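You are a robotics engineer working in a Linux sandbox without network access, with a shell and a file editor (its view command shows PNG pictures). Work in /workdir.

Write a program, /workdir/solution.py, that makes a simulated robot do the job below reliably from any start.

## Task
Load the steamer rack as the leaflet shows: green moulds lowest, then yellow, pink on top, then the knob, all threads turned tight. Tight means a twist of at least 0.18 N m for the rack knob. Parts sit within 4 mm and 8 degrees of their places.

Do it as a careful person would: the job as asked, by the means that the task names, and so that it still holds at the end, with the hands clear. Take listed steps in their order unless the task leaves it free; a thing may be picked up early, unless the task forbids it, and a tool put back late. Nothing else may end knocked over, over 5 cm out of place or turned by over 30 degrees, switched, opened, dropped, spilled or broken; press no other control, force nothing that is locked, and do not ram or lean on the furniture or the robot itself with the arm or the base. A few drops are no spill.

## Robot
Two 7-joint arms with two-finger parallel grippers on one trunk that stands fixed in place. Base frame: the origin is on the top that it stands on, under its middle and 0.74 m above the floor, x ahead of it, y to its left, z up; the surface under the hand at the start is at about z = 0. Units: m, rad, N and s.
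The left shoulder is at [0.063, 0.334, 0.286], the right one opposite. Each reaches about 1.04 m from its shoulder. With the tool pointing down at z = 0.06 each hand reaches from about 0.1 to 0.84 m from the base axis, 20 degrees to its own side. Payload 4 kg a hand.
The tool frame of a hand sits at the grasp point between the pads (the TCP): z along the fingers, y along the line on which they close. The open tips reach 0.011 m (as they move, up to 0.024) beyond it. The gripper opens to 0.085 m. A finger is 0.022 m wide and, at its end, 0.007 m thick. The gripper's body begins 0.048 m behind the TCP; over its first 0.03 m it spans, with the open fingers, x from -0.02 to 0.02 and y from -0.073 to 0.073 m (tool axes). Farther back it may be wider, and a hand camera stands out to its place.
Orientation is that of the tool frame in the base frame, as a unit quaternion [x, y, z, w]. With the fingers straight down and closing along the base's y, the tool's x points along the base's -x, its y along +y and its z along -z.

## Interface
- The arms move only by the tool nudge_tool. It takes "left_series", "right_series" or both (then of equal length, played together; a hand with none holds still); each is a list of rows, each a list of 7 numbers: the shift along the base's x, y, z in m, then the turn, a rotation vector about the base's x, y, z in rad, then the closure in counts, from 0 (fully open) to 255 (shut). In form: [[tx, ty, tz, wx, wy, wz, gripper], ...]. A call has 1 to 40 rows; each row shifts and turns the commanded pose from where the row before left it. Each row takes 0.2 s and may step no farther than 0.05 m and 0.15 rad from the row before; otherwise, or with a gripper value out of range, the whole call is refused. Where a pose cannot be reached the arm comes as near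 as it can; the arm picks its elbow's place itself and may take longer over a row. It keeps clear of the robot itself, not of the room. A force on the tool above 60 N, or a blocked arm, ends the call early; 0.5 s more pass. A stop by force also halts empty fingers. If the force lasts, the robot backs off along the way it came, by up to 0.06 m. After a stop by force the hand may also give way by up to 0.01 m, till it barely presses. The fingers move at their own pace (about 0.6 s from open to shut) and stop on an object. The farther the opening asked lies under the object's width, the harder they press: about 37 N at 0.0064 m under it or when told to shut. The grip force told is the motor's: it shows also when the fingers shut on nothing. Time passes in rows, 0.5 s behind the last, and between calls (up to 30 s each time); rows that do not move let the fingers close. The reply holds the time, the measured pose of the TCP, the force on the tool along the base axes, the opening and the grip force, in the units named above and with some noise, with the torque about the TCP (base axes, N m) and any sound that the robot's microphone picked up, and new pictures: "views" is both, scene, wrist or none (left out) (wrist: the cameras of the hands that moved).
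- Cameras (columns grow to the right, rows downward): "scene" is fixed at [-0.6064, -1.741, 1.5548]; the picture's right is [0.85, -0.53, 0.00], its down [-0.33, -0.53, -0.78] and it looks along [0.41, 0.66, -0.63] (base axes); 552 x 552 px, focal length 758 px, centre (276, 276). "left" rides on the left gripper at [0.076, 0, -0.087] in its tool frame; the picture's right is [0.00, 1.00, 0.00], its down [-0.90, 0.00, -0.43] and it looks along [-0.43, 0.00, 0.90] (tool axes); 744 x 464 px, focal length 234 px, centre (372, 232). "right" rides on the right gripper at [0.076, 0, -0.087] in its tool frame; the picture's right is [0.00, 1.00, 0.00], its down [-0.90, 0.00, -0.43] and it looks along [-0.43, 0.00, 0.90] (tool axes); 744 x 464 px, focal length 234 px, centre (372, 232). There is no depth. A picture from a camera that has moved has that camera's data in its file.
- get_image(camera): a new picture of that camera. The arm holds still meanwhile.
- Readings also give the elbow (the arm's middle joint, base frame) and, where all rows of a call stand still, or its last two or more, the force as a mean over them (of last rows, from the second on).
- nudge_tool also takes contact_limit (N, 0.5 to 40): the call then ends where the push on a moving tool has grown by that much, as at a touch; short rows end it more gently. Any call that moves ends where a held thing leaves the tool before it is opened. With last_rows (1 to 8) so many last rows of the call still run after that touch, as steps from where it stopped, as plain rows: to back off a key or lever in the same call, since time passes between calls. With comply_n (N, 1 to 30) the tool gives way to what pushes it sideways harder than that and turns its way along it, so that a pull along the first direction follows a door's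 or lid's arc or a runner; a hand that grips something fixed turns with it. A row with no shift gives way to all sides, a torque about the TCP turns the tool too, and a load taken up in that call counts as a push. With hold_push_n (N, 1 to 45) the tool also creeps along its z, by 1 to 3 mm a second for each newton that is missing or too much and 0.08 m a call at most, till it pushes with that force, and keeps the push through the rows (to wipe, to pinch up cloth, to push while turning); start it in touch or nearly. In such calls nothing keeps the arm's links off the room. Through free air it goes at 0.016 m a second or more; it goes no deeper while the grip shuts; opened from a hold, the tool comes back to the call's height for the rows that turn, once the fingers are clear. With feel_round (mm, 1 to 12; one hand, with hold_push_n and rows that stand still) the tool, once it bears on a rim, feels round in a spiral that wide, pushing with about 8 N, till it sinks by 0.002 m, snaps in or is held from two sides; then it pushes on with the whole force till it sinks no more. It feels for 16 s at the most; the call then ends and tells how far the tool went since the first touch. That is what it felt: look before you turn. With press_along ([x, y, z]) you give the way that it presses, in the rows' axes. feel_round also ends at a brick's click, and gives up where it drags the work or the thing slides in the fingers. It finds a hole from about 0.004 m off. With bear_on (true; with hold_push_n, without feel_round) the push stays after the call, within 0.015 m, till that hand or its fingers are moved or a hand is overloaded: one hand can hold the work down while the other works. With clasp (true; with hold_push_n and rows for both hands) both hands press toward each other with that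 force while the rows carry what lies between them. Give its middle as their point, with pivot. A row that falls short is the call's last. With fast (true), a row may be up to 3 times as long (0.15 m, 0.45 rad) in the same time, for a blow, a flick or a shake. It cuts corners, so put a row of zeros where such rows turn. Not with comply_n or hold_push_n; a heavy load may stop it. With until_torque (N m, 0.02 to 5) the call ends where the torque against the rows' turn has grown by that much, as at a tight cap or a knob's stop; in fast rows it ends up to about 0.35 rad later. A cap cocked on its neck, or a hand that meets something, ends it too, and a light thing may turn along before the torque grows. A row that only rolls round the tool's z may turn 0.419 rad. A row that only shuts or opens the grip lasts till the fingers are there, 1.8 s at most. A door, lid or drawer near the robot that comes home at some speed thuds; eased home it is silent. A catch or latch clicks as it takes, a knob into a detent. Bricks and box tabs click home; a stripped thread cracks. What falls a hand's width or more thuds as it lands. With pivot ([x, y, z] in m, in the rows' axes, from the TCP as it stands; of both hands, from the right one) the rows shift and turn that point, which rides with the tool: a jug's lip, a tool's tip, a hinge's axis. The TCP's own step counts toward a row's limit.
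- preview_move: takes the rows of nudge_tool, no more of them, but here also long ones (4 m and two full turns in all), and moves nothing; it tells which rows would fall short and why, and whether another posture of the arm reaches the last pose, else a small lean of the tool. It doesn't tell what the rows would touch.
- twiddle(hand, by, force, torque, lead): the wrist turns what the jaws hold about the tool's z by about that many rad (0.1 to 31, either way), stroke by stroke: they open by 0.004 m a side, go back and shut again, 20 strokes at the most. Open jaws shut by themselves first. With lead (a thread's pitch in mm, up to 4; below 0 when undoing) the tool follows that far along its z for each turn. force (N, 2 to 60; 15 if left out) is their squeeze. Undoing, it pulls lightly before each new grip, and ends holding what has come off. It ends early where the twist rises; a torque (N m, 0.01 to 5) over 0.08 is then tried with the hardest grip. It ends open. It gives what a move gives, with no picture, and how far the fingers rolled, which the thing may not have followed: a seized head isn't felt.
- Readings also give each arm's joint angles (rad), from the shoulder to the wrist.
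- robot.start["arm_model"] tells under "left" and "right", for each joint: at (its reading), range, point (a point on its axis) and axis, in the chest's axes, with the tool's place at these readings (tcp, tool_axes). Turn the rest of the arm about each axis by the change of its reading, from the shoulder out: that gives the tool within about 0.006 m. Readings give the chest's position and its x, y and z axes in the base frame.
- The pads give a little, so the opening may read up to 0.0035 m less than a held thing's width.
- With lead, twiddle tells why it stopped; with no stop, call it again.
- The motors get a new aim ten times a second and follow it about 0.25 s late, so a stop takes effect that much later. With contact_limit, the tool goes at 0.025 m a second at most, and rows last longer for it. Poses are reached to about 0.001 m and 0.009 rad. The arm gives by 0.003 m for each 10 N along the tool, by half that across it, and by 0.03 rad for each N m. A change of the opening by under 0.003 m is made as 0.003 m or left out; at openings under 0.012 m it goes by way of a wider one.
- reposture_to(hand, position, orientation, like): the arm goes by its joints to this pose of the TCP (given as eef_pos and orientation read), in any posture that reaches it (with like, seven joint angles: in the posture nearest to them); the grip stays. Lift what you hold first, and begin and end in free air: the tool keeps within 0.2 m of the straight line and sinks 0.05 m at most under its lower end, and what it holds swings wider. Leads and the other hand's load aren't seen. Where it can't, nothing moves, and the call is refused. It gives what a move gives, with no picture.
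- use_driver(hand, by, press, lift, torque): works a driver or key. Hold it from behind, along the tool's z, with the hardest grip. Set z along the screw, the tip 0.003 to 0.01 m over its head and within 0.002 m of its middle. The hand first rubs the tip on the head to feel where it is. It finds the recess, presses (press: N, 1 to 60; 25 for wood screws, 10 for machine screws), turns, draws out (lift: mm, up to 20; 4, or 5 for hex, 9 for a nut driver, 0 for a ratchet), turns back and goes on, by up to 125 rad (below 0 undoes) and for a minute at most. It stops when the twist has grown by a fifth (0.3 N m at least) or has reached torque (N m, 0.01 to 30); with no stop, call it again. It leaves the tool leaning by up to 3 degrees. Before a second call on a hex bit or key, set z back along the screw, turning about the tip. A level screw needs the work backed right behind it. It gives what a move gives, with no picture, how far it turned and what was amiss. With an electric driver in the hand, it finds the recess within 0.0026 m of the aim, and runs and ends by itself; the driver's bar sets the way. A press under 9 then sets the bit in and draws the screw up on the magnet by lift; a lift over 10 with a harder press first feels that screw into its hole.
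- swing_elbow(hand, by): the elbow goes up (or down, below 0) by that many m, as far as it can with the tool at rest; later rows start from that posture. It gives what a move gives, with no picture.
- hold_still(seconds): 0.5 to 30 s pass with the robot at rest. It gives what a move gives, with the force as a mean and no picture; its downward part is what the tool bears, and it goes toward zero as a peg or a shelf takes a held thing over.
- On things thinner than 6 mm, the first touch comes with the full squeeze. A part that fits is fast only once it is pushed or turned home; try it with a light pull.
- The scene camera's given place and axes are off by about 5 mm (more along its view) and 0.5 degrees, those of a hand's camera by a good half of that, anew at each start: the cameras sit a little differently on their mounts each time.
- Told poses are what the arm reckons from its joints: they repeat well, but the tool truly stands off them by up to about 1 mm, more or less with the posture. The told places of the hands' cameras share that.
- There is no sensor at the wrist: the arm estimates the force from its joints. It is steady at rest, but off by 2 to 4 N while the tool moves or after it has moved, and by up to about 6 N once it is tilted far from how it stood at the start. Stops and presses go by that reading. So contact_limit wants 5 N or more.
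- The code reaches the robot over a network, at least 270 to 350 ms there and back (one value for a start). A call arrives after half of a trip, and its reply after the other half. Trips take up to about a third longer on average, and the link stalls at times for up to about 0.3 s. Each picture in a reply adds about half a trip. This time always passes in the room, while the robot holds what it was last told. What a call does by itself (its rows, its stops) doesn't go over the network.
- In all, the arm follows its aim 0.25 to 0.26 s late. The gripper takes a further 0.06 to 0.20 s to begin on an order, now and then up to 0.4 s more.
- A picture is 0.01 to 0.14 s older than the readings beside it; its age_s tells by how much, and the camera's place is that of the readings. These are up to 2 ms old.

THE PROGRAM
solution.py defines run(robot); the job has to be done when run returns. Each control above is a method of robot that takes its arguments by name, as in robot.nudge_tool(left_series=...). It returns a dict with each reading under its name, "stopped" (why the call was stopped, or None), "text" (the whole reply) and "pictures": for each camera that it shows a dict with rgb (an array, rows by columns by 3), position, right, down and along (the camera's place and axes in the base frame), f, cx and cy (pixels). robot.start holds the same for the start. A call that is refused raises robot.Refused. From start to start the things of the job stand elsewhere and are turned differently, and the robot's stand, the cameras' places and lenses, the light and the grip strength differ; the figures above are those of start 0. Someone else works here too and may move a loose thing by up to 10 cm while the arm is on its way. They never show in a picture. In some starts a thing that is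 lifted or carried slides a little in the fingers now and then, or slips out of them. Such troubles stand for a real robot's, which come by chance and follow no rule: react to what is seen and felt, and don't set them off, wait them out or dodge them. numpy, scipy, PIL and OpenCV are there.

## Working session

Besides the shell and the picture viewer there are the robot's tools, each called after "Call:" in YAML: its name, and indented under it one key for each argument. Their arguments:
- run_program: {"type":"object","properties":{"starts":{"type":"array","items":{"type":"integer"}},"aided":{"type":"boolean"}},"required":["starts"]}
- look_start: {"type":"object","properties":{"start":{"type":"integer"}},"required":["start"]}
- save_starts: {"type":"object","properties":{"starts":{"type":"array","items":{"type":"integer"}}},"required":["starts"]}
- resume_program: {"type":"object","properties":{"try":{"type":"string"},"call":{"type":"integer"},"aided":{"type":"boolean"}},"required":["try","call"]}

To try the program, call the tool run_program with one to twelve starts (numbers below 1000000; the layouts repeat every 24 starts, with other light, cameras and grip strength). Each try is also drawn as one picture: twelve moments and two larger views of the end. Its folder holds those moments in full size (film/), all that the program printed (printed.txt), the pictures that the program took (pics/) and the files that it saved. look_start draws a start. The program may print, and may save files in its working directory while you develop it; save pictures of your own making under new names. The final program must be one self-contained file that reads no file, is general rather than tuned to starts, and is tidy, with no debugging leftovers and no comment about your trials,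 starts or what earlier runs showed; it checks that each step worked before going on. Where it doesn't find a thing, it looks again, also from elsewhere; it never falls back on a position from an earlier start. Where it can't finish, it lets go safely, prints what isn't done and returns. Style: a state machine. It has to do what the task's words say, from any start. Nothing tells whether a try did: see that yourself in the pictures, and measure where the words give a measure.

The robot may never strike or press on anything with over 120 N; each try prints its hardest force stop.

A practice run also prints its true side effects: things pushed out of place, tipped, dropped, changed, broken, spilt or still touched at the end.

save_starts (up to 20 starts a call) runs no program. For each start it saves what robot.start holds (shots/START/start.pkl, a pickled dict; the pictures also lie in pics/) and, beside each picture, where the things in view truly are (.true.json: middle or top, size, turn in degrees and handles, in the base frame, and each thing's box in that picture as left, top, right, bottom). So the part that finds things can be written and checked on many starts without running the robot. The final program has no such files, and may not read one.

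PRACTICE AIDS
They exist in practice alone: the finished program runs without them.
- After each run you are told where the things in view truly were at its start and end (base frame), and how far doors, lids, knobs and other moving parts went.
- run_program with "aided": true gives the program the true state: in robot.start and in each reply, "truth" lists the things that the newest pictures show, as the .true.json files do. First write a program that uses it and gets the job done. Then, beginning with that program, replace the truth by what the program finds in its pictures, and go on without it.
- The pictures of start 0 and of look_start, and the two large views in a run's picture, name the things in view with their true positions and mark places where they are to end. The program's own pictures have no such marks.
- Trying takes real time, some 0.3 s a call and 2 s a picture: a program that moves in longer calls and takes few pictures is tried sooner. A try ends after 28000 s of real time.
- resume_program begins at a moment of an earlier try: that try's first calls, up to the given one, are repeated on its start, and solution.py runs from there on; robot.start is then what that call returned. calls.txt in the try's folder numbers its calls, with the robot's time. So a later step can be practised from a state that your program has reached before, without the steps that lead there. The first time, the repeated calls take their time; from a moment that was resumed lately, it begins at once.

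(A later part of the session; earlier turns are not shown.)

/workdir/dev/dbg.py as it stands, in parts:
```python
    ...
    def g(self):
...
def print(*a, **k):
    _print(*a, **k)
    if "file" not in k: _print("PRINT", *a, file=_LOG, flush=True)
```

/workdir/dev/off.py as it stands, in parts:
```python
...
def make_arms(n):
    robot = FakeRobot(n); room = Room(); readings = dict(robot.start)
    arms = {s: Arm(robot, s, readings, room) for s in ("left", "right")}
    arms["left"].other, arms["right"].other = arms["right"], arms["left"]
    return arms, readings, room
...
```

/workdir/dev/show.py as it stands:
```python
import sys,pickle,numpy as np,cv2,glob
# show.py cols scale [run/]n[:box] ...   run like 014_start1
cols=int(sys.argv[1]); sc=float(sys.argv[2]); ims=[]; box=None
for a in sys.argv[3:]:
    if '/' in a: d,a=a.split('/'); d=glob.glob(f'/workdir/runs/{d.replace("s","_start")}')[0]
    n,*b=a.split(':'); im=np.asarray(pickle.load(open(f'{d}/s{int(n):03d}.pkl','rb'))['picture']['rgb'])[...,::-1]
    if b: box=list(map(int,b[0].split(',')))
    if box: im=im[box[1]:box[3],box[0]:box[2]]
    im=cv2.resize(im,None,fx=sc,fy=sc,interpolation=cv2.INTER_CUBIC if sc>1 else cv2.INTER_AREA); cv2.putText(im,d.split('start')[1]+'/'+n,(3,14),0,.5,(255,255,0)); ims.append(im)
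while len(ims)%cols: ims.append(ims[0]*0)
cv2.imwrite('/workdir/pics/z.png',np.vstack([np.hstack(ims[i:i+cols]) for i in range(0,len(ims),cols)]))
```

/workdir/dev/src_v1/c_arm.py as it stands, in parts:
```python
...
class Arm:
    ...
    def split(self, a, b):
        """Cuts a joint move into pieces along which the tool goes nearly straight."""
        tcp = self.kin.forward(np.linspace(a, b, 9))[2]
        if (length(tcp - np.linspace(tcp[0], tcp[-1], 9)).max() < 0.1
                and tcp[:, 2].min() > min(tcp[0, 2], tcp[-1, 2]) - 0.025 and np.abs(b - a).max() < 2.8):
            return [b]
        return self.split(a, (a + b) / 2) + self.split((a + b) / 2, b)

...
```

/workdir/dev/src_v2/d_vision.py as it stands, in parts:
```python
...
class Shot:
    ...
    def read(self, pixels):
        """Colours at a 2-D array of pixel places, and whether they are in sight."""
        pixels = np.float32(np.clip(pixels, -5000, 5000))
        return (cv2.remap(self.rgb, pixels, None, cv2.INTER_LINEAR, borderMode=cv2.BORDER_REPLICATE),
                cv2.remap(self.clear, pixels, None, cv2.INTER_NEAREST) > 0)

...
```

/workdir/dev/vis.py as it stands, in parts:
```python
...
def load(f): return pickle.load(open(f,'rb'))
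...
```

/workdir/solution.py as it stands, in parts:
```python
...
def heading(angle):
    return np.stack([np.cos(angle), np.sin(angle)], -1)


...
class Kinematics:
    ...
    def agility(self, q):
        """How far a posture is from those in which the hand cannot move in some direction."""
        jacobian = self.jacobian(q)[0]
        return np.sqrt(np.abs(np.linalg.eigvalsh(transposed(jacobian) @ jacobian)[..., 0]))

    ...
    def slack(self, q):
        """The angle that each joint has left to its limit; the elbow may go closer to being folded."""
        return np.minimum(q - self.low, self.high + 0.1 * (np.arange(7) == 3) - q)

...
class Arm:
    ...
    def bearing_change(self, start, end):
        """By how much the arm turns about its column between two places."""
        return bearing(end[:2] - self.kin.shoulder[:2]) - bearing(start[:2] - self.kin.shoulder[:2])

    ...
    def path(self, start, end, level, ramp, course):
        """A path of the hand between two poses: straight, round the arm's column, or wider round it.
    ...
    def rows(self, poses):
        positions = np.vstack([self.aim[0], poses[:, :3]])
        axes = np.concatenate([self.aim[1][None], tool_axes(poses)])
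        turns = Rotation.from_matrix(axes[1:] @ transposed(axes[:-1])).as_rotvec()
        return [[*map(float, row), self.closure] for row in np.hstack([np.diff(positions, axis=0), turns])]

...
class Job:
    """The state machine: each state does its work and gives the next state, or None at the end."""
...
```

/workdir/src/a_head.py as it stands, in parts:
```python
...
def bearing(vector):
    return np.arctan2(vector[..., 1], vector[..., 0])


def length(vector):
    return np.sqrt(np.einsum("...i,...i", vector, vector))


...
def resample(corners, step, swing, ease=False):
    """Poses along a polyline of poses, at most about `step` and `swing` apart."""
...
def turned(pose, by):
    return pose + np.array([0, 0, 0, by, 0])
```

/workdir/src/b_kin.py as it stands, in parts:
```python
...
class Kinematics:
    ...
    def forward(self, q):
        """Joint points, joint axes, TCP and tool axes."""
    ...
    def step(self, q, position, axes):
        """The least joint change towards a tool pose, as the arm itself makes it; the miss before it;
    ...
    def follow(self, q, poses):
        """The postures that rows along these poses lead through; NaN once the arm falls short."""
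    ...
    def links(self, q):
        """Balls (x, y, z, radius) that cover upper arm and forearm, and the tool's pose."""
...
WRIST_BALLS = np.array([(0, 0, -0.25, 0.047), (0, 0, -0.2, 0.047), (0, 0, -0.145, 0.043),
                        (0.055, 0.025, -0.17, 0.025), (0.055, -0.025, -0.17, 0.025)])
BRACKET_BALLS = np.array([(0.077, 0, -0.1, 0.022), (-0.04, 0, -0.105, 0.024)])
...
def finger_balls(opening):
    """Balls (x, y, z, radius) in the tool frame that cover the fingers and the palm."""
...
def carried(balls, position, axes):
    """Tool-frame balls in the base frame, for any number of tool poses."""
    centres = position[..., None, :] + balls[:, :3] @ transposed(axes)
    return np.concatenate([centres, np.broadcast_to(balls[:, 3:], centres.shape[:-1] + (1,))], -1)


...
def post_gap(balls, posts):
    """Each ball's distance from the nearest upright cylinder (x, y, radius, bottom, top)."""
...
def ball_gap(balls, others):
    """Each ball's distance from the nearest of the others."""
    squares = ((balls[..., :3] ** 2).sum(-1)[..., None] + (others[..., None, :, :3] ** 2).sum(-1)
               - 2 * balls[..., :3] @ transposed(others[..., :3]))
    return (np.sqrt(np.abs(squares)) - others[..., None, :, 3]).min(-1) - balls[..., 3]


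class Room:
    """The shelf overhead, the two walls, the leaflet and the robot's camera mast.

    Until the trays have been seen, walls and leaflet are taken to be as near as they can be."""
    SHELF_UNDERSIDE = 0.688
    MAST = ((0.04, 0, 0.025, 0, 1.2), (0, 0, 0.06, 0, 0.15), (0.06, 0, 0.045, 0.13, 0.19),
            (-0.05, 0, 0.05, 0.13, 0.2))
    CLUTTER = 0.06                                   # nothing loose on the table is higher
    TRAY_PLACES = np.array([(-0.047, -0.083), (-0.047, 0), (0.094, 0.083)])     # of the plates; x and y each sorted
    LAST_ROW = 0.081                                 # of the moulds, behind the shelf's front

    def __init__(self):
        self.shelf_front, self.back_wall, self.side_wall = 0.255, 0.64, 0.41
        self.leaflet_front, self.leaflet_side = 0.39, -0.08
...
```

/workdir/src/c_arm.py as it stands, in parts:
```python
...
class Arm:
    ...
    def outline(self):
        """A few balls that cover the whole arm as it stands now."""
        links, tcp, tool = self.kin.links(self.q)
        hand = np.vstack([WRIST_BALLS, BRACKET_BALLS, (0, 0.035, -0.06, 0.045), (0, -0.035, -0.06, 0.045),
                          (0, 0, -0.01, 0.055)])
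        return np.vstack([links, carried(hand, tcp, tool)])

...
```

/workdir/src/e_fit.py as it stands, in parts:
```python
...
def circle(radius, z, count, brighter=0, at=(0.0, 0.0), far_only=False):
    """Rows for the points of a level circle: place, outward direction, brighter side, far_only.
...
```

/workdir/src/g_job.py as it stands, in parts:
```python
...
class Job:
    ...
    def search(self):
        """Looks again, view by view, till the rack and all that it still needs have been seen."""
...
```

```bash
cd /workdir; cat > /tmp/d1.py <<'E'
exec(open('/workdir/dev/off.py').read())
arms,_,room=make_arms(2); a=arms['left']
def az(q):
    j,_,p,R=a.kin.forward(np.array(q)); return round(float(bearing(R[:,1])-math.pi/2),2), j[3].round(3)
for n,(q0,q1) in dict(s2=([1.54,0.33,0.6,1.87,-0.22,1.01,-1.63],[0.52,0.42,-0.79,1.83,0.35,1.03,3.08]),s0=([1.45,0.58,0.43,1.45,-0.25,1.17,-0.46],[0.83,0.65,-0.62,1.41,0.39,1.21,1.48]),s0b=([1.17,0.56,-0.03,1.44,0.02,1.14,-0.68],[0.8,0.65,-0.69,1.44,0.44,1.18,1.44]),s7=([0.61,0.5,-0.23,1.56,0.13,1.1,-0.87],[0.33,0.61,-0.71,1.53,0.41,1.18,1.34]),s12=([0.55,0.39,-0.55,1.8,0.24,1.02,-0.92],[0.3,0.49,-0.93,1.81,0.45,1.07,1.32])).items():
    print(n,az(q0),az(q1))
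    q=np.array(q0); _,_,p,R=a.kin.forward(q); a.aim=p,R; pose=a.pose
    for r in (2.5,2.97,5.94):
        print('   ',r,a.kin.follow(q,resample([pose,turned(pose,-r)],.03,.1))[-1])
E
python3 /tmp/d1.py; grep -h -i -B1 -A1 'strokes' runs/0{09,10,11,12,13}*/log.txt | cut -c1-300 | head -40
```

```text
s2 (-2.36, array([0.071, 0.19 , 0.683])) (-1.39, array([0.209, 0.253, 0.672]))
    2.5 [ 1.146  0.301  0.081  1.857 -0.028  0.986  0.663]
    2.97 [ 1.074  0.302 -0.012  1.855  0.006  0.985  1.098]
    5.94 [ 0.593  0.377 -0.652  1.84   0.265  1.012  3.804]
s0 (-3.67, array([0.094, 0.1  , 0.636])) (0.17, array([0.235, 0.149, 0.623]))
    2.5 [ 1.078  0.57  -0.186  1.438  0.113  1.143  1.741]
    2.97 [ 1.009  0.582 -0.303  1.436  0.183  1.149  2.155]
    5.94 [ 0.65   0.791 -1.037  1.417  0.681  1.319  4.742]
s0b (-3.67, array([0.152, 0.126, 0.643])) (0.15, array([0.24 , 0.154, 0.623]))
    2.5 [ 0.812  0.654 -0.653  1.42   0.404  1.204  1.514]
    2.97 [ 0.756  0.689 -0.769  1.416  0.485  1.233  1.922]
    5.94 [ 0.568  0.999 -1.421  1.413  0.986  1.532  4.539]
s7 (-3.14, array([0.227, 0.22 , 0.656])) (0.68, array([0.287, 0.259, 0.633]))
    2.5 [ 0.238  0.64  -0.863  1.548  0.509  1.191  1.307]
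    2.97 [ 0.186  0.689 -0.982  1.545  0.593  1.232  1.707]
    5.94 [ 0.07   1.071 -1.607  1.543  1.074  1.617  4.309]
s12 (-3.42, array([0.197, 0.253, 0.676])) (0.42, array([0.247, 0.28 , 0.66 ]))
    2.5 [ 0.182  0.634 -1.207  1.79   0.64   1.18   1.186]
    2.97 [ 0.149  0.713 -1.326  1.788  0.732  1.247  1.564]
    5.94 [ 0.199  1.211 -1.894  1.791  1.141  1.787  4.117]
fingers rolled: 6.283
strokes: 3
  #36 shot s010 left
--
fingers rolled: 6.283
strokes: 4
  #38 shot s011 left
--
fingers rolled: 6.283
strokes: 4
  #40 shot s012 leftgrep: runs/012*/log.txt: No such file or directory
grep: runs/013*/log.txt: No such file or directory
```

```bash
cd /workdir; rm -f pics/z.png; python3 dev/show.py 2 1 019s0/8 019s2/52 019s0/11 019s2/51; for s in 0 2 7 12; do echo start $s; grep  '^  disc' runs/019_start$s/log.txt | cut -c7-60 | sed 's/array//; s/plate//; s/  */ /g' | tr '\n' ' '; echo; done
```

```text
start 0
 foot None  foot (([-0.2, 0. ]), 0.0)  (([ 0.1, -0.9]), -10.4)  (([0.2, 0.8]), -0.2)  (([-0.4, -0.1]), 0.0)  (([-0. , 0.4]), -0.2)  (([-0.2, 0.5]), 0.1)  (([-0.1, -1.2]), 0.2)  (([-0.6, 0. ]), 0.2)  (([1.3, 1.1]), -0.1)  (([0.6, 0. ]), 0.6)  (([-0.5, -0.7]), -0.3)  (([-0.8, -0.3]), 0.1)  (([ 0.8, -1.4]), 0.7)  (([0. , 0.9]), 1.4)  (([0.5, 1.5]), -0.1)  (([ 0.1, -0.2]), -0.2)  (([-0.4, 0.4]), 0.2)  (([ 0.5, -0.4]), -3.6)  (([0.3, 0. ]), -0.0)  (([-0.8, -0. ]), 0.0)  (([ 1. , -0.8]), 0.0)  (([0.1, 0.9]), 1.4)  (([0.3, 0.9]), -0.1)  (([-0. , -0.2]), -0.1)  (([-0.9, 0.6]), -10.7) 
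start 2
 (([ 0.5, -0.3]), 10.0)  (([-0.1, -0.4]), -0.1)  (([-0.2, 0.1]), 0.1)  (([-0. , 0.1]), -0.3)  (([0.9, 0.5]), -2.2)  (([-0.3, 0.2]), 0.0)  (([-0.3, 0.2]), 0.1)  (([ 0.3, -0.5]), 0.1)  (([ 0.2, -0.5]), -0.1)  (([-0.5, -0.8]), -0.1)  (([-0.6, -0.2]), -0.4)  (([ 1.9, -0. ]), 1.2)  (([-0.6, 0.6]), 0.2)  (([-0.4, 0.2]), -0.1)  (([0.3, 0.3]), -0.6)  (([-0.3, -0.2]), 0.2)  (([ 0.2, -0.3]), 0.0)  (([-0.3, -0.3]), -0.1)  (([-0.4, -0.3]), -0.0)  (([ 1. , -0.4]), 0.7)  (([0.4, 0.4]), 0.6)  None  None  None  None  None  None  None  (([-1. , 0.3]), -0.1)  (([ 0.4, -0.3]), -0.0)  (([-0.2, -0.2]), -0.1) 
start 7
 (([ 0.2, -0.8]), -0.2)  (([-0.3, -1.3]), -0.2)  (([-0.4, 0.2]), -0.0)  (([0.1, 0.3]), 0.1)  (([ 0.4, -0.3]), -0.4)  (([-0. , 0.6]), 0.1)  (([-0.1, 0. ]), -0.0)  (([ 0.5, -0.4]), 0.2)  (([0.4, 0.2]), -0.3)  (([ 0.4, -0.5]), -0.1)  (([ 0.1, -0.9]), 0.9)  (([-1.1, 0.4]), -1.0)  (([0.2, 0.3]), 0.5)  (([0.3, 0.1]), 0.1)  (([-0.1, -0.1]), 0.0)  (([ 0.8, -0.2]), 0.2)  (([ 0.6, -0.4]), 0.4)  (([-0.2, -1.1]), -0.1)  (([-0.1, -0.2]), 0.0)  (([ 0.4, -0.4]), -0.2)  (([-0.1, 0.2]), 1.2)  (([-0.6, 0.4]), -0.1)  (([0.1, 0. ]), 0.0)  (([0.2, 0.7]), -12.6) 
start 12
 (([ 0.4, -0.2]), 3.4)  (([-0.7, 0.4]), -0.1)  (([-0.5, -0.3]), -0.1)  (([0.2, 0.5]), 0.2)  (([-0.4, -0.5]), -0.1)  (([-0.2, -0. ]), 0.2)  (([0.1, 0.2]), 0.5)  (([-1.2, 0.1]), -0.3)  (([0.9, 0.1]), -0.0)  (([-0. , 0.6]), 0.0)  (([-1.1, 0.3]), -0.1)  (([ 1.3, -1.6]), 0.3)  (([-0.2, 1.1]), 1.0)  (([-0.1, 0.7]), -0.1)  (([ 0.2, -0.3]), -0.1)  (([-1.7, 0. ]), -0.1)  (([ 0.4, -0.5]), 2.7)  (([-0.5, 0.8]), -0.1)  (([-0.7, 0.1]), 0.2)  (([ 1.4, -0.9]), 0.0)  (([-0.3, 0.9]), 0.4)  (([-0.1, 0.4]), -0.1)  (([-0.4, -0.8]), 1.0)  (([-0.4, -0.3]), -15.7) 
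```

View /workdir/pics/z.png

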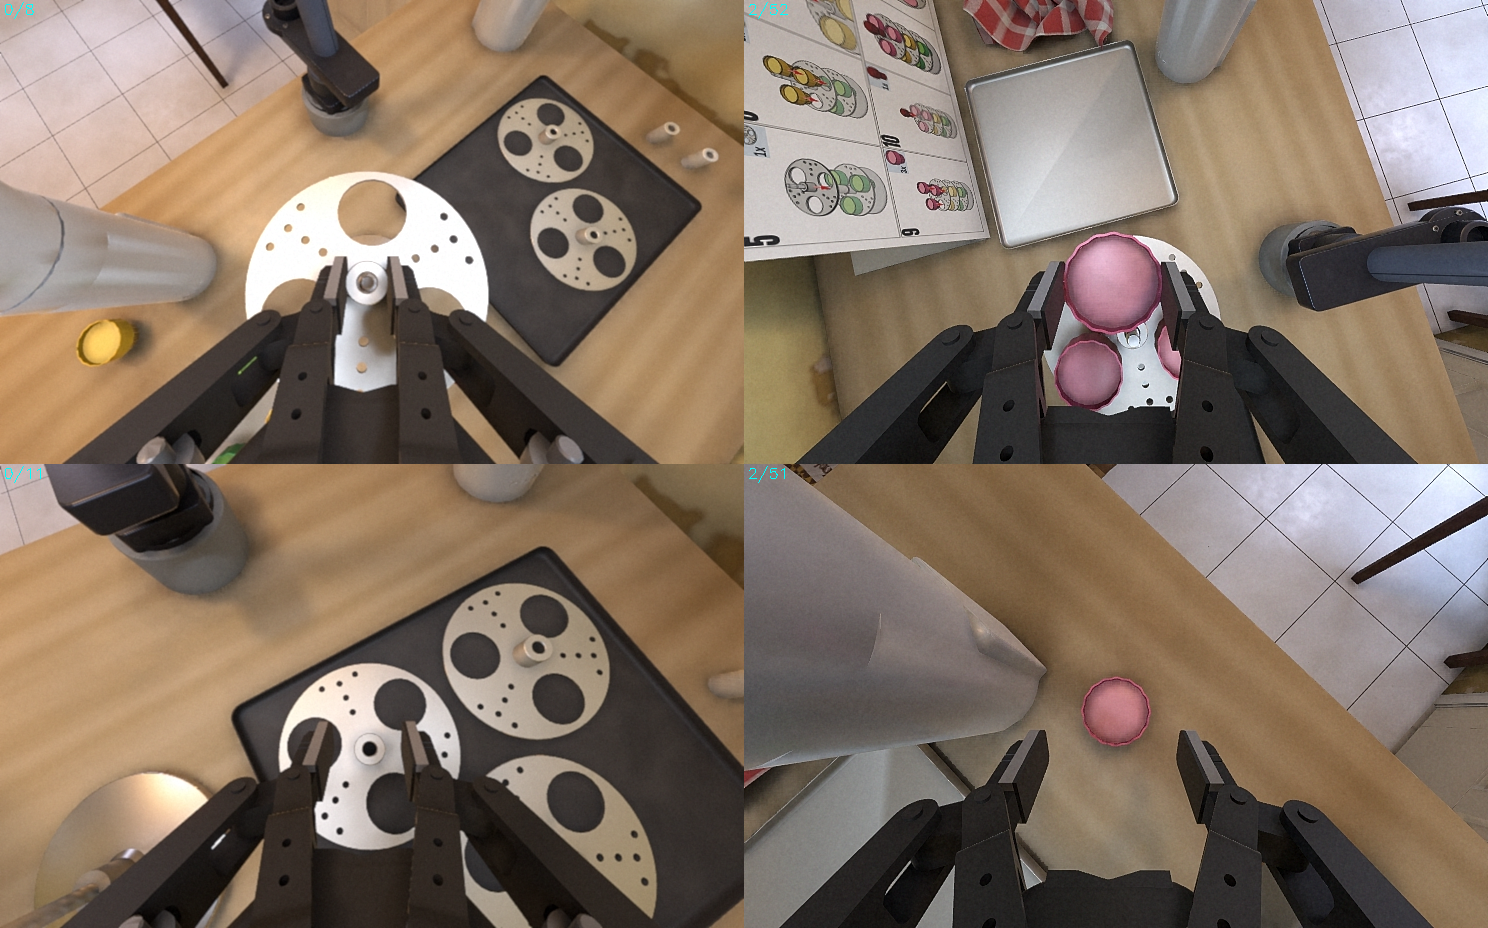

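```bash
cd /workdir; cat > /tmp/d1.py <<'E'
exec(open('/workdir/dev/why.py').read())
arms,_,room=make_arms(2); a=arms['left']
for q in ([-0.12,-1.1,-1.39,1.85,-0.44,1.66,-1.63],[0.03,-1.02,-0.87,2.12,-0.9,1.55,-2.47],[-0.04,-0.76,0.19,2.26,0.32,1.43,2.38],[0.78,1.23,-1.26,1.82,1.41,0.69,-0.21]):
    q=np.array(q); links,p,R=a.kin.links(q); a.aim=p,R; print('pose',a.pose,'rate',length(a.kin.step(q,p,R)[2]))
    balls=np.vstack([links,carried(np.vstack([WRIST_BALLS,BRACKET_BALLS]),p,R)])
    import builtins
    FAR=1
    print(np.c_[balls,post_gap(balls,Room.MAST),post_gap(balls,[a.column])].round(3)[3:]); f=carried(finger_balls(.068),p,R); print('fingers',post_gap(f,Room.MAST).min(),post_gap(f,[a.column]).min())
E
python3 /tmp/d1.py; grep -h -o "row [0-9]*: [a-z' ]*" runs/*/log.txt runs/*/printed.txt | sort | cut -d: -f2 | sort | uniq -c; sed -n '404,406p' runs/019_start2/calls.txt | cut -c1-300
```

```text
pose [-0.028  0.108  0.225 -2.591  0.631] rate 0.18234361458314646
[[-0.317  0.295  0.471  0.065  0.     0.   ]
 [-0.283  0.224  0.472  0.052  0.     0.   ]
 [-0.25   0.153  0.473  0.048  0.     0.   ]
 [-0.216  0.082  0.474  0.048  0.     0.   ]
 [-0.183  0.011  0.474  0.055  0.     0.   ]
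 [-0.153  0.029  0.426  0.047  0.     0.   ]
 [-0.128  0.045  0.386  0.047  0.     0.   ]
 [-0.101  0.062  0.342  0.043  0.     0.   ]
 [-0.062  0.056  0.394  0.025  0.     0.   ]
 [-0.088  0.099  0.394  0.025  0.     0.   ]
 [-0.025  0.109  0.351  0.022  0.     0.   ]
 [-0.108  0.058  0.286  0.024  0.     0.   ]]
fingers 0 0
pose [-0.068  0.048  0.262 -1.444 -0.278] rate 0.15150803869707827
[[-0.301  0.348  0.502  0.065  0.     0.   ]
 [-0.246  0.294  0.516  0.052  0.     0.   ]
 [-0.19   0.24   0.531  0.048  0.     0.   ]
 [-0.135  0.186  0.545  0.048  0.     0.   ]
 [-0.08   0.132  0.559  0.055  0.     0.   ]
 [-0.078  0.116  0.502  0.047  0.     0.   ]
 [-0.076  0.103  0.454  0.047  0.     0.   ]
 [-0.074  0.088  0.401  0.043  0.     0.   ]
 [-0.056  0.15   0.41   0.025  0.     0.   ]
 [-0.106  0.144  0.41   0.025  0.     0.   ]
 [-0.081  0.149  0.337  0.022  0.     0.   ]
 [-0.067  0.039  0.374  0.024  0.     0.   ]]
fingers 0 0
pose [ 0.13   0.444  0.314  0.94  -0.277] rate 0.026501293686154052
[[-0.229  0.324  0.592  0.065  0.     0.   ]
 [-0.152  0.337  0.597  0.052  0.     0.   ]
 [-0.074  0.35   0.602  0.048  0.     0.   ]
 [ 0.003  0.363  0.607  0.048  0.     0.   ]
 [ 0.08   0.376  0.612  0.055  0.     0.   ]
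 [ 0.09   0.389  0.554  0.047  0.     0.   ]
 [ 0.098  0.4    0.506  0.047  0.     0.   ]
 [ 0.107  0.412  0.453  0.043  0.     0.   ]
 [ 0.052  0.378  0.462  0.025  0.     0.   ]
 [ 0.092  0.349  0.462  0.025  0.     0.   ]
 [ 0.071  0.362  0.389  0.022  0.     0.   ]
 [ 0.136  0.452  0.426  0.024  0.     0.   ]]
fingers 0 0
pose [ 0.003 -0.226  0.055  0.789  0.518] rate 0.1636698563174002
[[ 0.347  0.059  0.432  0.065  0.     0.   ]
 [ 0.288  0.015  0.405  0.052  0.     0.   ]
 [ 0.229 -0.029  0.378  0.048  0.     0.   ]
 [ 0.17  -0.073  0.351  0.048  0.     0.   ]
 [ 0.111 -0.117  0.324  0.055  0.     0.   ]
 [ 0.09  -0.138  0.273  0.047  0.     0.   ]
 [ 0.072 -0.156  0.229  0.047  0.     0.   ]
 [ 0.053 -0.175  0.181  0.043  0.     0.   ]
 [ 0.011 -0.182  0.23   0.025  0.     0.   ]
 [ 0.046 -0.218  0.23   0.025  0.     0.   ]
 [-0.01  -0.238  0.18   0.022  0.     0.   ]
 [ 0.064 -0.165  0.127  0.024  0.     0.   ]]
fingers 0 0
      6  the arm would meet the robot's body
404 1024.7 s swing_elbow
405 1027.6 s swing_elbow
406 1030.4 s swing_elbow
```

```bash
cd /workdir; cat > dev/e10.py <<'E'

def run(robot):
    import pickle
    job = Job(robot); rng = np.random.default_rng(1); out = []
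    for side in ("left", "right"):
        arm = job.arms[side]; s = 1 if side == "left" else -1
        for k in range(400):
            if sum(o[0] == side for o in out) >= 70: break
            start = arm.pose; z = rng.uniform(0.05, 0.36); b = s * rng.uniform(-0.3, 2.4)
            az = start[3] + arm.bearing_change(start, 0.2 * heading(b)) + rng.uniform(-2, 2); tilt = rng.uniform(-0.2, 0.7)
            a = np.r_[(0.04, 0) + 0.22 * heading(b), z, az, tilt]; e = np.r_[(0.04, 0) + 0.0 * heading(b), z, az, tilt]
            poses = np.vstack([resample(arm.path(start, a, 0.3, 1 / 3, "round"), 0.09, 0.4)[1:], np.linspace(a, e, 23)[1:]])
            if len(poses) > 40: continue
            tr = arm.kin.follow(arm.q, resample(np.vstack([start, poses[:-12]]), .03, .13))
            if not np.isfinite(tr).all() or arm.kin.slack(tr).min() < 0.1 or arm.kin.agility(tr).min() < 0.05: continue
            try: r = robot.preview_move(**{side + "_series": arm.rows(poses)})
            except robot.Refused as x: print(x); continue
            out.append((side, poses, r["text"]))
    pickle.dump(out, open("prev.pkl", "wb"))
    for o in out[:6]: print(len(o[1]), o[2][:600])
E
cat src/*.py dev/e10.py > solution.py
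```

```text
(no output)
```

Call:
run_program:
  starts: [12]
  aided: true

```text
start 12: the program ran to its end; ended at 49 s after 140 calls; force stops 0; side effects: none; picture: runs/020_start12/film.png
truly, at the start (base frame, m): steamer rack foot middle [0.291, 0.006, 0.081], turned -71.0 degrees; steamer plate middle [0.308, 0.367, 0.014], turned -90.0 degrees; green cake mould middle [0.371, -0.237, 0.021], turned -91.0 degrees; green cake mould middle [0.294, -0.158, 0.021], turned -91.0 degrees; green cake mould middle [0.448, -0.316, 0.021], turned -91.0 degrees; rack spacer middle [0.446, 0.415, 0.017], turned -41.0 degrees; steamer plate middle [0.308, 0.203, 0.014], turned -90.0 degrees; yellow cake mould middle [0.089, -0.232, 0.017], turned -86.0 degrees; yellow cake mould middle [0.372, -0.159, 0.021], turned -91.0 degrees; yellow cake mould middle [0.449, -0.238, 0.021], turned -91.0 degrees; rack spacer middle [0.412, 0.49, 0.013], turned -160.0 degrees; steamer plate middle [0.449, 0.285, 0.014], turned -90.0 degrees; pink cake mould middle [0.184, -0.212, 0.017], turned -117.0 degrees; pink cake mould middle [0.37, -0.315, 0.021], turned -91.0 degrees; pink cake mould middle [0.45, -0.16, 0.021], turned -91.0 degrees; rack knob middle [0.463, 0.165, 0.024], turned -90.0 degrees
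truly, at the end (base frame, m): steamer rack foot middle [0.291, 0.006, 0.081], turned -71.0 degrees; steamer plate middle [0.308, 0.367, 0.014], turned -90.0 degrees; green cake mould middle [0.371, -0.237, 0.021], turned -91.0 degrees; green cake mould middle [0.294, -0.158, 0.021], turned -91.0 degrees; green cake mould middle [0.448, -0.316, 0.021], turned -91.0 degrees; rack spacer middle [0.446, 0.415, 0.017], turned -41.0 degrees; steamer plate middle [0.308, 0.203, 0.014], turned -90.0 degrees; yellow cake mould middle [0.089, -0.232, 0.017], turned -86.0 degrees; yellow cake mould middle [0.372, -0.159, 0.021], turned -91.0 degrees; yellow cake mould middle [0.449, -0.238, 0.021], turned -91.0 degrees; rack spacer middle [0.412, 0.49, 0.013], turned -160.0 degrees; steamer plate middle [0.449, 0.285, 0.014], turned -90.0 degrees; pink cake mould middle [0.184, -0.212, 0.017], turned -117.0 degrees; pink cake mould middle [0.37, -0.315, 0.021], turned -91.0 degrees; pink cake mould middle [0.45, -0.16, 0.021], turned -91.0 degrees; rack knob middle [0.463, 0.165, 0.024], turned -90.0 degrees
27 every row is in reach
26 every row is in reach
31 left hand would fall short: row 24, 25, 26, 27, 28, 29, 30, 31 (row 24: the arm would meet the robot's body; short by 0.005 m and 0.0 rad; another posture of the arm reaches the last pose)
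26 every row is in reach
30 every row is in reach
32 left hand would fall short: row 7, 8, 9, 10, 11, 12, 13, 14, 15, 16, 17, 18, 19, 20, 21, 22, 23, 24, 25, 26, 27, 28, 29, 30, 31, 32 (row 7: the arm would meet the robot's body; short by 0.04 m and 0.105 rad; no clear posture reaches the last pose from here)
```

```bash
cd /workdir; cat > /tmp/d2.py <<'E'
exec(open('/workdir/dev/why.py').read())
import re
arms,_,room=make_arms(12); out=pickle.load(open('/workdir/runs/020_start12/prev.pkl','rb')); FAR=1.0
N='u1 u2 u3 elbow f1 f2 f3 wrist w1 w2 w3 w4 w5 cam back'.split()
rows=[]; okmin=[]
for side,poses,text in out:
    a=arms[side]; m=re.search(r"\(row (\d+): ([a-z' ]*)",text); k=int(m.group(1))-1 if m else len(poses)
    q=a.q; prev=a.pose; G=[]
    for i,p in enumerate(poses[:k+1]):
        q=a.kin.follow(q,resample([prev,p],.03,.13))[-1]; prev=p
        if not np.isfinite(q).all(): break
        links,t,R=a.kin.links(q); balls=np.vstack([links,carried(np.vstack([WRIST_BALLS,BRACKET_BALLS,finger_balls(.085)]),t,R)])
        gs=[post_gap(balls,Room.MAST),post_gap(balls[4:],[a.column]),post_gap(balls,[a.other.column]),ball_gap(balls,a.other.outline())]
        w=int(np.argmin([g.min() for g in gs])); j=gs[w].argmin()+4*(w==1); G.append((gs[w].min(),['mast','own','ocol','other'][w],N[j] if j<15 else 'fing',balls[j].round(2),i))
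    if m and len(G)==k+1: rows.append((G[-1][0],G[-2][0] if k else 9,G[-1][1:4],k,len(poses),m.group(2)[-12:],side))
    if G[:k]: okmin.append(min(G[:k],key=lambda g:g[0]))
for r in sorted(rows,key=lambda r:r[0]): print(f'{r[0]:.3f} {r[1]:.3f}',*r[2],*r[3:])
print(len(out)); print([(round(g[0],3),g[1],g[2]) for g in sorted(okmin,key=lambda g:g[0])[:40]])
E
python3 /tmp/d2.py
```

```text
-0.072 -0.064 mast wrist [0.04 0.01 0.52 0.06] 25 26 robot's body right
-0.071 -0.037 mast wrist [0.03 0.   0.59 0.06] 6 31 robot's body left
-0.071 -0.076 mast wrist [0.03 0.   0.47 0.06] 22 27 robot's body left
-0.067 -0.067 mast w1 [ 0.04 -0.01  0.43  0.05] 23 31 robot's body left
-0.065 -0.072 mast wrist [ 0.03 -0.01  0.48  0.06] 26 27 robot's body left
-0.063 -0.055 mast wrist [ 0.05 -0.01  0.43  0.06] 20 26 robot's body right
-0.063 -0.031 mast w2 [0.05 0.   0.43 0.05] 7 32 robot's body left
-0.062 -0.063 mast w1 [ 0.05 -0.    0.34  0.05] 20 30 robot's body right
-0.062 -0.064 mast w3 [0.04 0.01 0.3  0.04] 23 26 robot's body right
-0.061 -0.064 mast w2 [ 0.05 -0.    0.27  0.05] 21 31 robot's body left
-0.060 -0.062 mast w3 [ 0.04 -0.01  0.31  0.04] 24 27 robot's body right
-0.059 -0.050 mast wrist [0.03 0.02 0.56 0.06] 27 31 robot's body left
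-0.059 -0.060 mast w3 [ 0.03 -0.01  0.44  0.04] 23 25 robot's body right
-0.056 -0.035 mast wrist [ 0.02 -0.01  0.59  0.06] 6 32 robot's body left
-0.056 -0.034 mast f3 [0.06 0.   0.57 0.05] 7 32 robot's body left
-0.056 -0.064 mast w3 [ 0.04 -0.01  0.29  0.04] 26 28 robot's body left
-0.055 -0.027 mast w3 [ 0.05 -0.01  0.41  0.04] 5 31 robot's body right
-0.054 -0.044 mast wrist [ 0.06 -0.02  0.43  0.06] 20 26 robot's body right
-0.053 -0.044 mast wrist [0.07 0.01 0.37 0.06] 24 27 robot's body right
-0.053 -0.061 mast w3 [ 0.03 -0.01  0.21  0.04] 24 30 robot's body left
-0.053 -0.063 mast w3 [ 0.04 -0.01  0.36  0.04] 22 30 robot's body left
-0.051 -0.049 mast w3 [ 0.02 -0.    0.35  0.04] 24 30 robot's body left
-0.051 -0.035 mast w3 [0.05 0.01 0.43 0.04] 6 31 robot's body left
-0.050 -0.040 mast wrist [0.06 0.02 0.48 0.06] 22 27 robot's body left
-0.050 -0.059 mast w3 [ 0.03 -0.02  0.32  0.04] 24 29 robot's body left
-0.048 -0.051 mast w3 [ 0.02 -0.    0.47  0.04] 23 25 robot's body right
-0.048 -0.041 mast fing [ 0.02 -0.    0.11  0.01] 22 28 robot's body left
-0.047 -0.042 mast w5 [ 0.04 -0.    0.28  0.02] 22 28 robot's body left
-0.047 -0.056 mast f3 [0.02 0.02 0.54 0.05] 6 31 robot's body left
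-0.046 -0.038 mast wrist [ 0.01 -0.02  0.61  0.06] 6 32 robot's body left
-0.046 -0.037 mast wrist [ 0.01 -0.02  0.58  0.06] 25 28 robot's body right
-0.045 -0.040 mast w4 [ 0.04 -0.    0.27  0.02] 23 27 robot's body right
-0.044 -0.035 mast w3 [0.06 0.   0.31 0.04] 24 26 robot's body right
-0.044 -0.035 mast w3 [ 0.03 -0.02  0.41  0.04] 6 32 robot's body left
-0.042 -0.033 mast fing [0.   0.03 0.12 0.01] 20 32 robot's body left
-0.042 -0.038 mast w3 [ 0.05 -0.02  0.36  0.04] 25 27 robot's body left
-0.042 -0.032 mast cam [0.04 0.   0.41 0.02] 27 28 robot's body left
-0.042 -0.031 mast w2 [0.05 0.03 0.46 0.05] 6 31 robot's body left
-0.041 -0.033 mast w2 [ 0.06 -0.02  0.41  0.05] 24 27 robot's body right
-0.040 -0.019 other wrist [0.42 0.1  0.4  0.06] 3 26 he other arm right
-0.040 -0.038 mast fing [0.02 0.01 0.11 0.  ] 24 27 robot's body right
-0.039 -0.033 mast fing [0.02 0.02 0.1  0.01] 22 27 robot's body right
-0.039 -0.031 mast w5 [0.04 0.01 0.32 0.02] 23 27 robot's body left
-0.038 -0.030 mast f3 [ 0.03 -0.03  0.53  0.05] 18 29 robot's body right
-0.038 -0.030 mast fing [ 0.03 -0.02  0.08  0.01] 19 28 robot's body right
-0.038 -0.031 mast w3 [ 0.07 -0.    0.31  0.04] 26 27 robot's body left
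-0.037 -0.032 mast fing [0.02 0.01 0.11 0.  ] 23 27 robot's body left
-0.037 -0.027 mast cam [ 0.05 -0.    0.31  0.02] 24 26 robot's body right
-0.035 -0.033 mast fing [0.07 0.02 0.17 0.01] 22 28 robot's body left
-0.035 -0.035 mast w3 [0.09 0.   0.2  0.04] 26 28 robot's body left
-0.034 -0.035 mast w3 [ 0.03 -0.03  0.4   0.04] 6 32 robot's body left
-0.033 -0.032 mast fing [ 0.   -0.03  0.12  0.  ] 26 27 robot's body left
-0.033 -0.032 mast w4 [ 0.05 -0.02  0.23  0.02] 22 28 robot's body left
-0.033 -0.025 mast fing [0.04 0.   0.21 0.01] 23 31 robot's body left
-0.032 -0.031 mast w3 [0.08 0.   0.28 0.04] 24 28 robot's body left
-0.031 -0.031 mast fing [0.02 0.02 0.12 0.  ] 23 27 robot's body left
-0.031 -0.043 mast wrist [-0.01  0.02  0.62  0.06] 6 31 robot's body left
-0.029 -0.021 mast fing [ 0.03 -0.02  0.07  0.  ] 23 27 robot's body right
-0.028 -0.025 mast fing [ 0.03 -0.01  0.06  0.  ] 22 27 joint  right
-0.025 -0.020 mast fing [ 0.04 -0.01  0.09  0.01] 20 29 robot's body right
-0.023 -0.030 mast fing [0.05 0.   0.24 0.01] 24 28 robot's body right
-0.021 -0.060 mast wrist [-0.01  0.03  0.59  0.06] 6 32 robot's body left
-0.012 -0.012 mast fing [-0.01 -0.04  0.15  0.01] 16 30 robot's body right
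-0.008 -0.005 mast fing [-0.02 -0.03  0.17  0.01] 19 30 robot's body right
-0.007 0.007 other wrist [ 0.38 -0.09  0.41  0.06] 4 27 he other arm left
-0.004 0.002 mast f2 [0.02 0.07 0.54 0.05] 16 30 robot's body left
-0.003 -0.027 mast wrist [ 0.07 -0.07  0.6   0.06] 6 30 robot's body right
0.049 -0.020 mast f2 [ 0.01 -0.12  0.63  0.05] 6 29 robot's body right
140
[(np.float64(-0.078), 'mast', 'wrist'), (np.float64(-0.077), 'mast', 'wrist'), (np.float64(-0.077), 'mast', 'wrist'), (np.float64(-0.077), 'mast', 'wrist'), (np.float64(-0.077), 'mast', 'wrist'), (np.float64(-0.076), 'mast', 'wrist'), (np.float64(-0.076), 'mast', 'wrist'), (np.float64(-0.075), 'mast', 'wrist'), (np.float64(-0.073), 'mast', 'wrist'), (np.float64(-0.072), 'mast', 'wrist'), (np.float64(-0.071), 'mast', 'wrist'), (np.float64(-0.07), 'mast', 'wrist'), (np.float64(-0.068), 'mast', 'wrist'), (np.float64(-0.068), 'mast', 'wrist'), (np.float64(-0.068), 'mast', 'wrist'), (np.float64(-0.068), 'mast', 'wrist'), (np.float64(-0.067), 'mast', 'wrist'), (np.float64(-0.065), 'mast', 'wrist'), (np.float64(-0.064), 'mast', 'wrist'), (np.float64(-0.063), 'mast', 'wrist'), (np.float64(-0.063), 'mast', 'wrist'), (np.float64(-0.062), 'mast', 'wrist'), (np.float64(-0.062), 'mast', 'wrist'), (np.float64(-0.06), 'mast', 'wrist'), (np.float64(-0.06), 'mast', 'wrist'), (np.float64(-0.059), 'mast', 'wrist'), (np.float64(-0.057), 'mast', 'w2'), (np.float64(-0.056), 'mast', 'w2'), (np.float64(-0.055), 'mast', 'wrist'), (np.float64(-0.054), 'mast', 'w3'), (np.float64(-0.053), 'mast', 'w1'), (np.float64(-0.051), 'mast', 'w3'), (np.float64(-0.05), 'mast', 'wrist'), (np.float64(-0.049), 'mast', 'w5'), (np.float64(-0.049), 'mast', 'w5'), (np.float64(-0.049), 'mast', 'w2'), (np.float64(-0.047), 'mast', 'w3'), (np.float64(-0.047), 'mast',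 'w4'), (np.float64(-0.047), 'mast', 'cam'), (np.float64(-0.046), 'mast', 'cam')]
```

```bash
cd /workdir; cat > /tmp/d3.py <<'E'
exec(open('/workdir/dev/why.py').read())
import re
arms,_,room=make_arms(12); out=pickle.load(open('/workdir/runs/020_start12/prev.pkl','rb'))
ok=[]; bad=[]
for side,poses,text in out:
    a=arms[side]; m=re.search(r"\(row (\d+): ([a-z' ]*)",text); k=int(m.group(1))-1 if m else len(poses)
    q=a.q; prev=a.pose
    for i,p in enumerate(poses[:k+1]):
        q=a.kin.follow(q,resample([prev,p],.03,.13))[-1]; prev=p
        if not np.isfinite(q).all(): break
        links,t,R=a.kin.links(q); balls=np.vstack([links[7:],carried(np.vstack([WRIST_BALLS,BRACKET_BALLS,finger_balls(.085)]),t,R)])
        if i<k: ok.append(balls)
        elif 'body' in m.group(2): bad.append(balls)
ok=np.vstack(ok)
# free space map: for each height, which (x,y) cells were covered by an accepted ball
for z in (.1,.16,.22,.3,.4,.5,.6):
    print('z',z,' columns x=-0.16..0.14')
    for y in np.arange(.08,-.081,-.02):
        print('   ',''.join('.' if (length(ok[:,:3]-(x,y,z))<ok[:,3]).any() else '#' for x in np.arange(-.16,.141,.01)))
E
python3 /tmp/d3.py
```

```text
z 0.1  columns x=-0.16..0.14
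    ############...#....##.........
    #############..................
    #############...#..............
    ##################.............
    ###################............
    ###################............
    ####################...........
    ####################...........
    ############.########..........
z 0.16  columns x=-0.16..0.14
    ##########..#..................
    ###########....................
    ############...................
    ################...............
    #################..............
    #################..............
    ###########..##................
    ##########..#..................
    ##########.....................
z 0.22  columns x=-0.16..0.14
    ###########....................
    ###########....................
    ############...................
    ##############.................
    ################...............
    #############..................
    ############...................
    ######...##....................
    ####...........................
z 0.3  columns x=-0.16..0.14
    #########......................
    ##########.....................
    ###########....................
    ############...................
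    #############..................
    #############..................
    ############...................
    #####..........................
    ####...........................
z 0.4  columns x=-0.16..0.14
    ###............................
    ###............................
    #########......................
    ###########....................
    ###########....................
    ###########....................
    ###............................
    ##.............................
    ...............................
z 0.5  columns x=-0.16..0.14
    ...............................
    ...............................
    ...............................
    ##.............................
    #########......................
    ########.......................
    ####...........................
    ##.............................
    ##.............................
z 0.6  columns x=-0.16..0.14
    ##########.....................
    ############...................
    #########......................
    ########.......................
    ########.......................
    #########......................
    ##########.....................
    ###########....................
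    ############...................
```

```bash
cd /workdir; cat > /tmp/d4.py <<'E'
exec(open('/workdir/dev/off.py').read())
ims=[]
def draw(p,sc=1):
    im=cv2.resize(np.ascontiguousarray(np.asarray(p['rgb'])[...,::-1]),None,fx=sc,fy=sc); F=np.column_stack([p[k] for k in('right','down','along')])
    for col,f in(((0,0,255),lambda z:.04),((0,255,0),lambda z:-.06),((255,255,0),lambda z:.02-.3*(z-.2))):
        for z in np.arange(0,1.21,.05):
            r=(np.array([f(z),0,z])-p['position'])@F
            if r[2]>.01: cv2.circle(im,tuple(int(v) for v in sc*(np.array([p['cx'],p['cy']])+p['f']*r[:2]/r[2])),2 if round(z*20)%4 else 4,col,-1)
    return im
a=[draw(pickle.load(open(f'/workdir/runs/019_start{s}/s{n:03d}.pkl','rb'))['picture']) for s,n in((0,8),(2,52))]
b=draw(pickle.load(open('/workdir/shots/12/start.pkl','rb'))['pictures']['scene'],2)[:928,:744]
cv2.imwrite('/workdir/pics/z.png',np.hstack([np.vstack(a),b]))
E
rm -f pics/z.png; python3 /tmp/d4.py
```

```text
(no output)
```

View /workdir/pics/z.png

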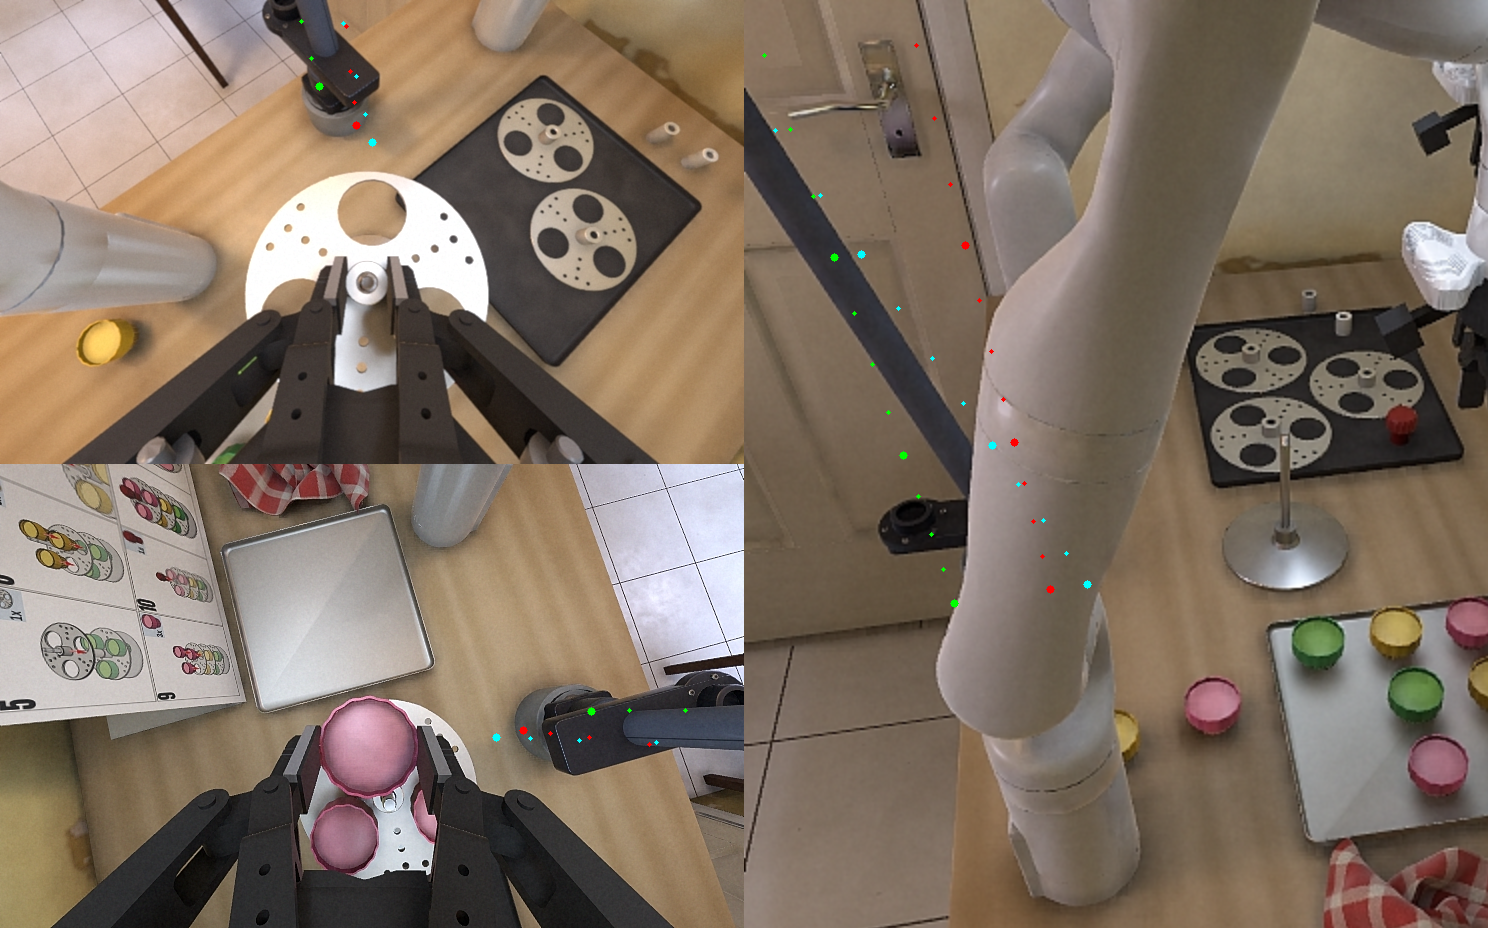

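```bash
cd /workdir; python3 - <<'E'
s=open('src/b_kin.py').read()
a=s.index("    MAST = (("); b=s.index("    CLUTTER")
s=s[:a]+"""    MAST = ((0, 0, 0.058, 0, 0.12), (0.025, 0, 0.04, 0.11, 0.17), (-0.06, 0, 0.05, 0.11, 0.2),
            *((0.04 - 0.235 * z, 0, 0.034, z - 0.06, z + 0.06) for z in np.arange(0.2, 0.9, 0.12)))   # it leans back
"""+s[b:]
open('src/b_kin.py','w').write(s)
E
python3 /tmp/d2.py | awk 'NR<3 || NR>45' | cut -c1-400
```

```text
-0.047 0.014 mast w1 [-0.03  0.01  0.46  0.05] 6 31 robot's body left
-0.044 -0.047 mast w2 [-0.01 -0.03  0.38  0.05] 18 29 robot's body right
-0.029 -0.032 mast fing [0.02 0.01 0.14 0.  ] 24 27 robot's body right
-0.029 -0.020 mast fing [-0.04  0.01  0.28  0.01] 27 31 robot's body left
-0.029 -0.021 mast cam [-0.01 -0.02  0.27  0.02] 24 26 robot's body right
-0.029 -0.028 mast w4 [-0.03 -0.    0.44  0.02] 25 28 robot's body right
-0.028 0.014 mast fing [-0.03 -0.01  0.29  0.  ] 6 31 robot's body left
-0.027 -0.017 mast cam [-0.04 -0.01  0.39  0.02] 23 25 robot's body right
-0.027 -0.019 mast fing [ 0.03 -0.02  0.07  0.  ] 23 27 robot's body right
-0.027 0.012 mast fing [-0.04 -0.01  0.36  0.01] 6 31 robot's body left
-0.027 -0.026 mast w3 [0.04 0.02 0.22 0.04] 21 31 robot's body left
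-0.026 -0.017 mast fing [ 0.03 -0.01  0.06  0.  ] 22 27 joint  right
-0.026 -0.025 mast fing [0.03 0.02 0.09 0.  ] 23 27 robot's body right
-0.026 0.029 mast fing [-0.04 -0.01  0.29  0.  ] 6 32 robot's body left
-0.024 -0.019 mast cam [-0.01  0.02  0.26  0.02] 22 27 robot's body left
-0.023 -0.018 mast fing [ 0.04 -0.01  0.09  0.01] 20 29 robot's body right
-0.023 -0.018 mast w3 [ 0.03 -0.04  0.24  0.04] 20 30 robot's body right
-0.022 -0.013 mast fing [0.   0.02 0.23 0.01] 24 29 robot's body left
-0.021 -0.015 mast cam [0.02 0.03 0.25 0.02] 26 27 robot's body left
-0.020 -0.010 mast wrist [-0.09 -0.07  0.42  0.06] 16 30 robot's body right
-0.019 -0.011 mast wrist [-0.12  0.06  0.48  0.06] 16 30 robot's body left
-0.018 -0.020 mast w3 [ 0.02 -0.    0.35  0.04] 24 30 robot's body left
-0.016 -0.022 mast fing [-0.06 -0.02  0.36  0.01] 6 30 robot's body right
-0.014 -0.010 mast fing [-0.03  0.02  0.26  0.01] 23 31 robot's body left
-0.007 0.007 other wrist [ 0.38 -0.09  0.41  0.06] 4 27 he other arm left
140
[(np.float64(-0.051), 'mast', 'wrist'), (np.float64(-0.043), 'mast', 'w2'), (np.float64(-0.04), 'mast', 'w5'), (np.float64(-0.039), 'mast', 'wrist'), (np.float64(-0.039), 'mast', 'fing'), (np.float64(-0.038), 'mast', 'fing'), (np.float64(-0.038), 'mast', 'w2'), (np.float64(-0.036), 'mast', 'wrist'), (np.float64(-0.035), 'mast', 'w5'), (np.float64(-0.035), 'mast', 'fing'), (np.float64(-0.034), 'mas
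```

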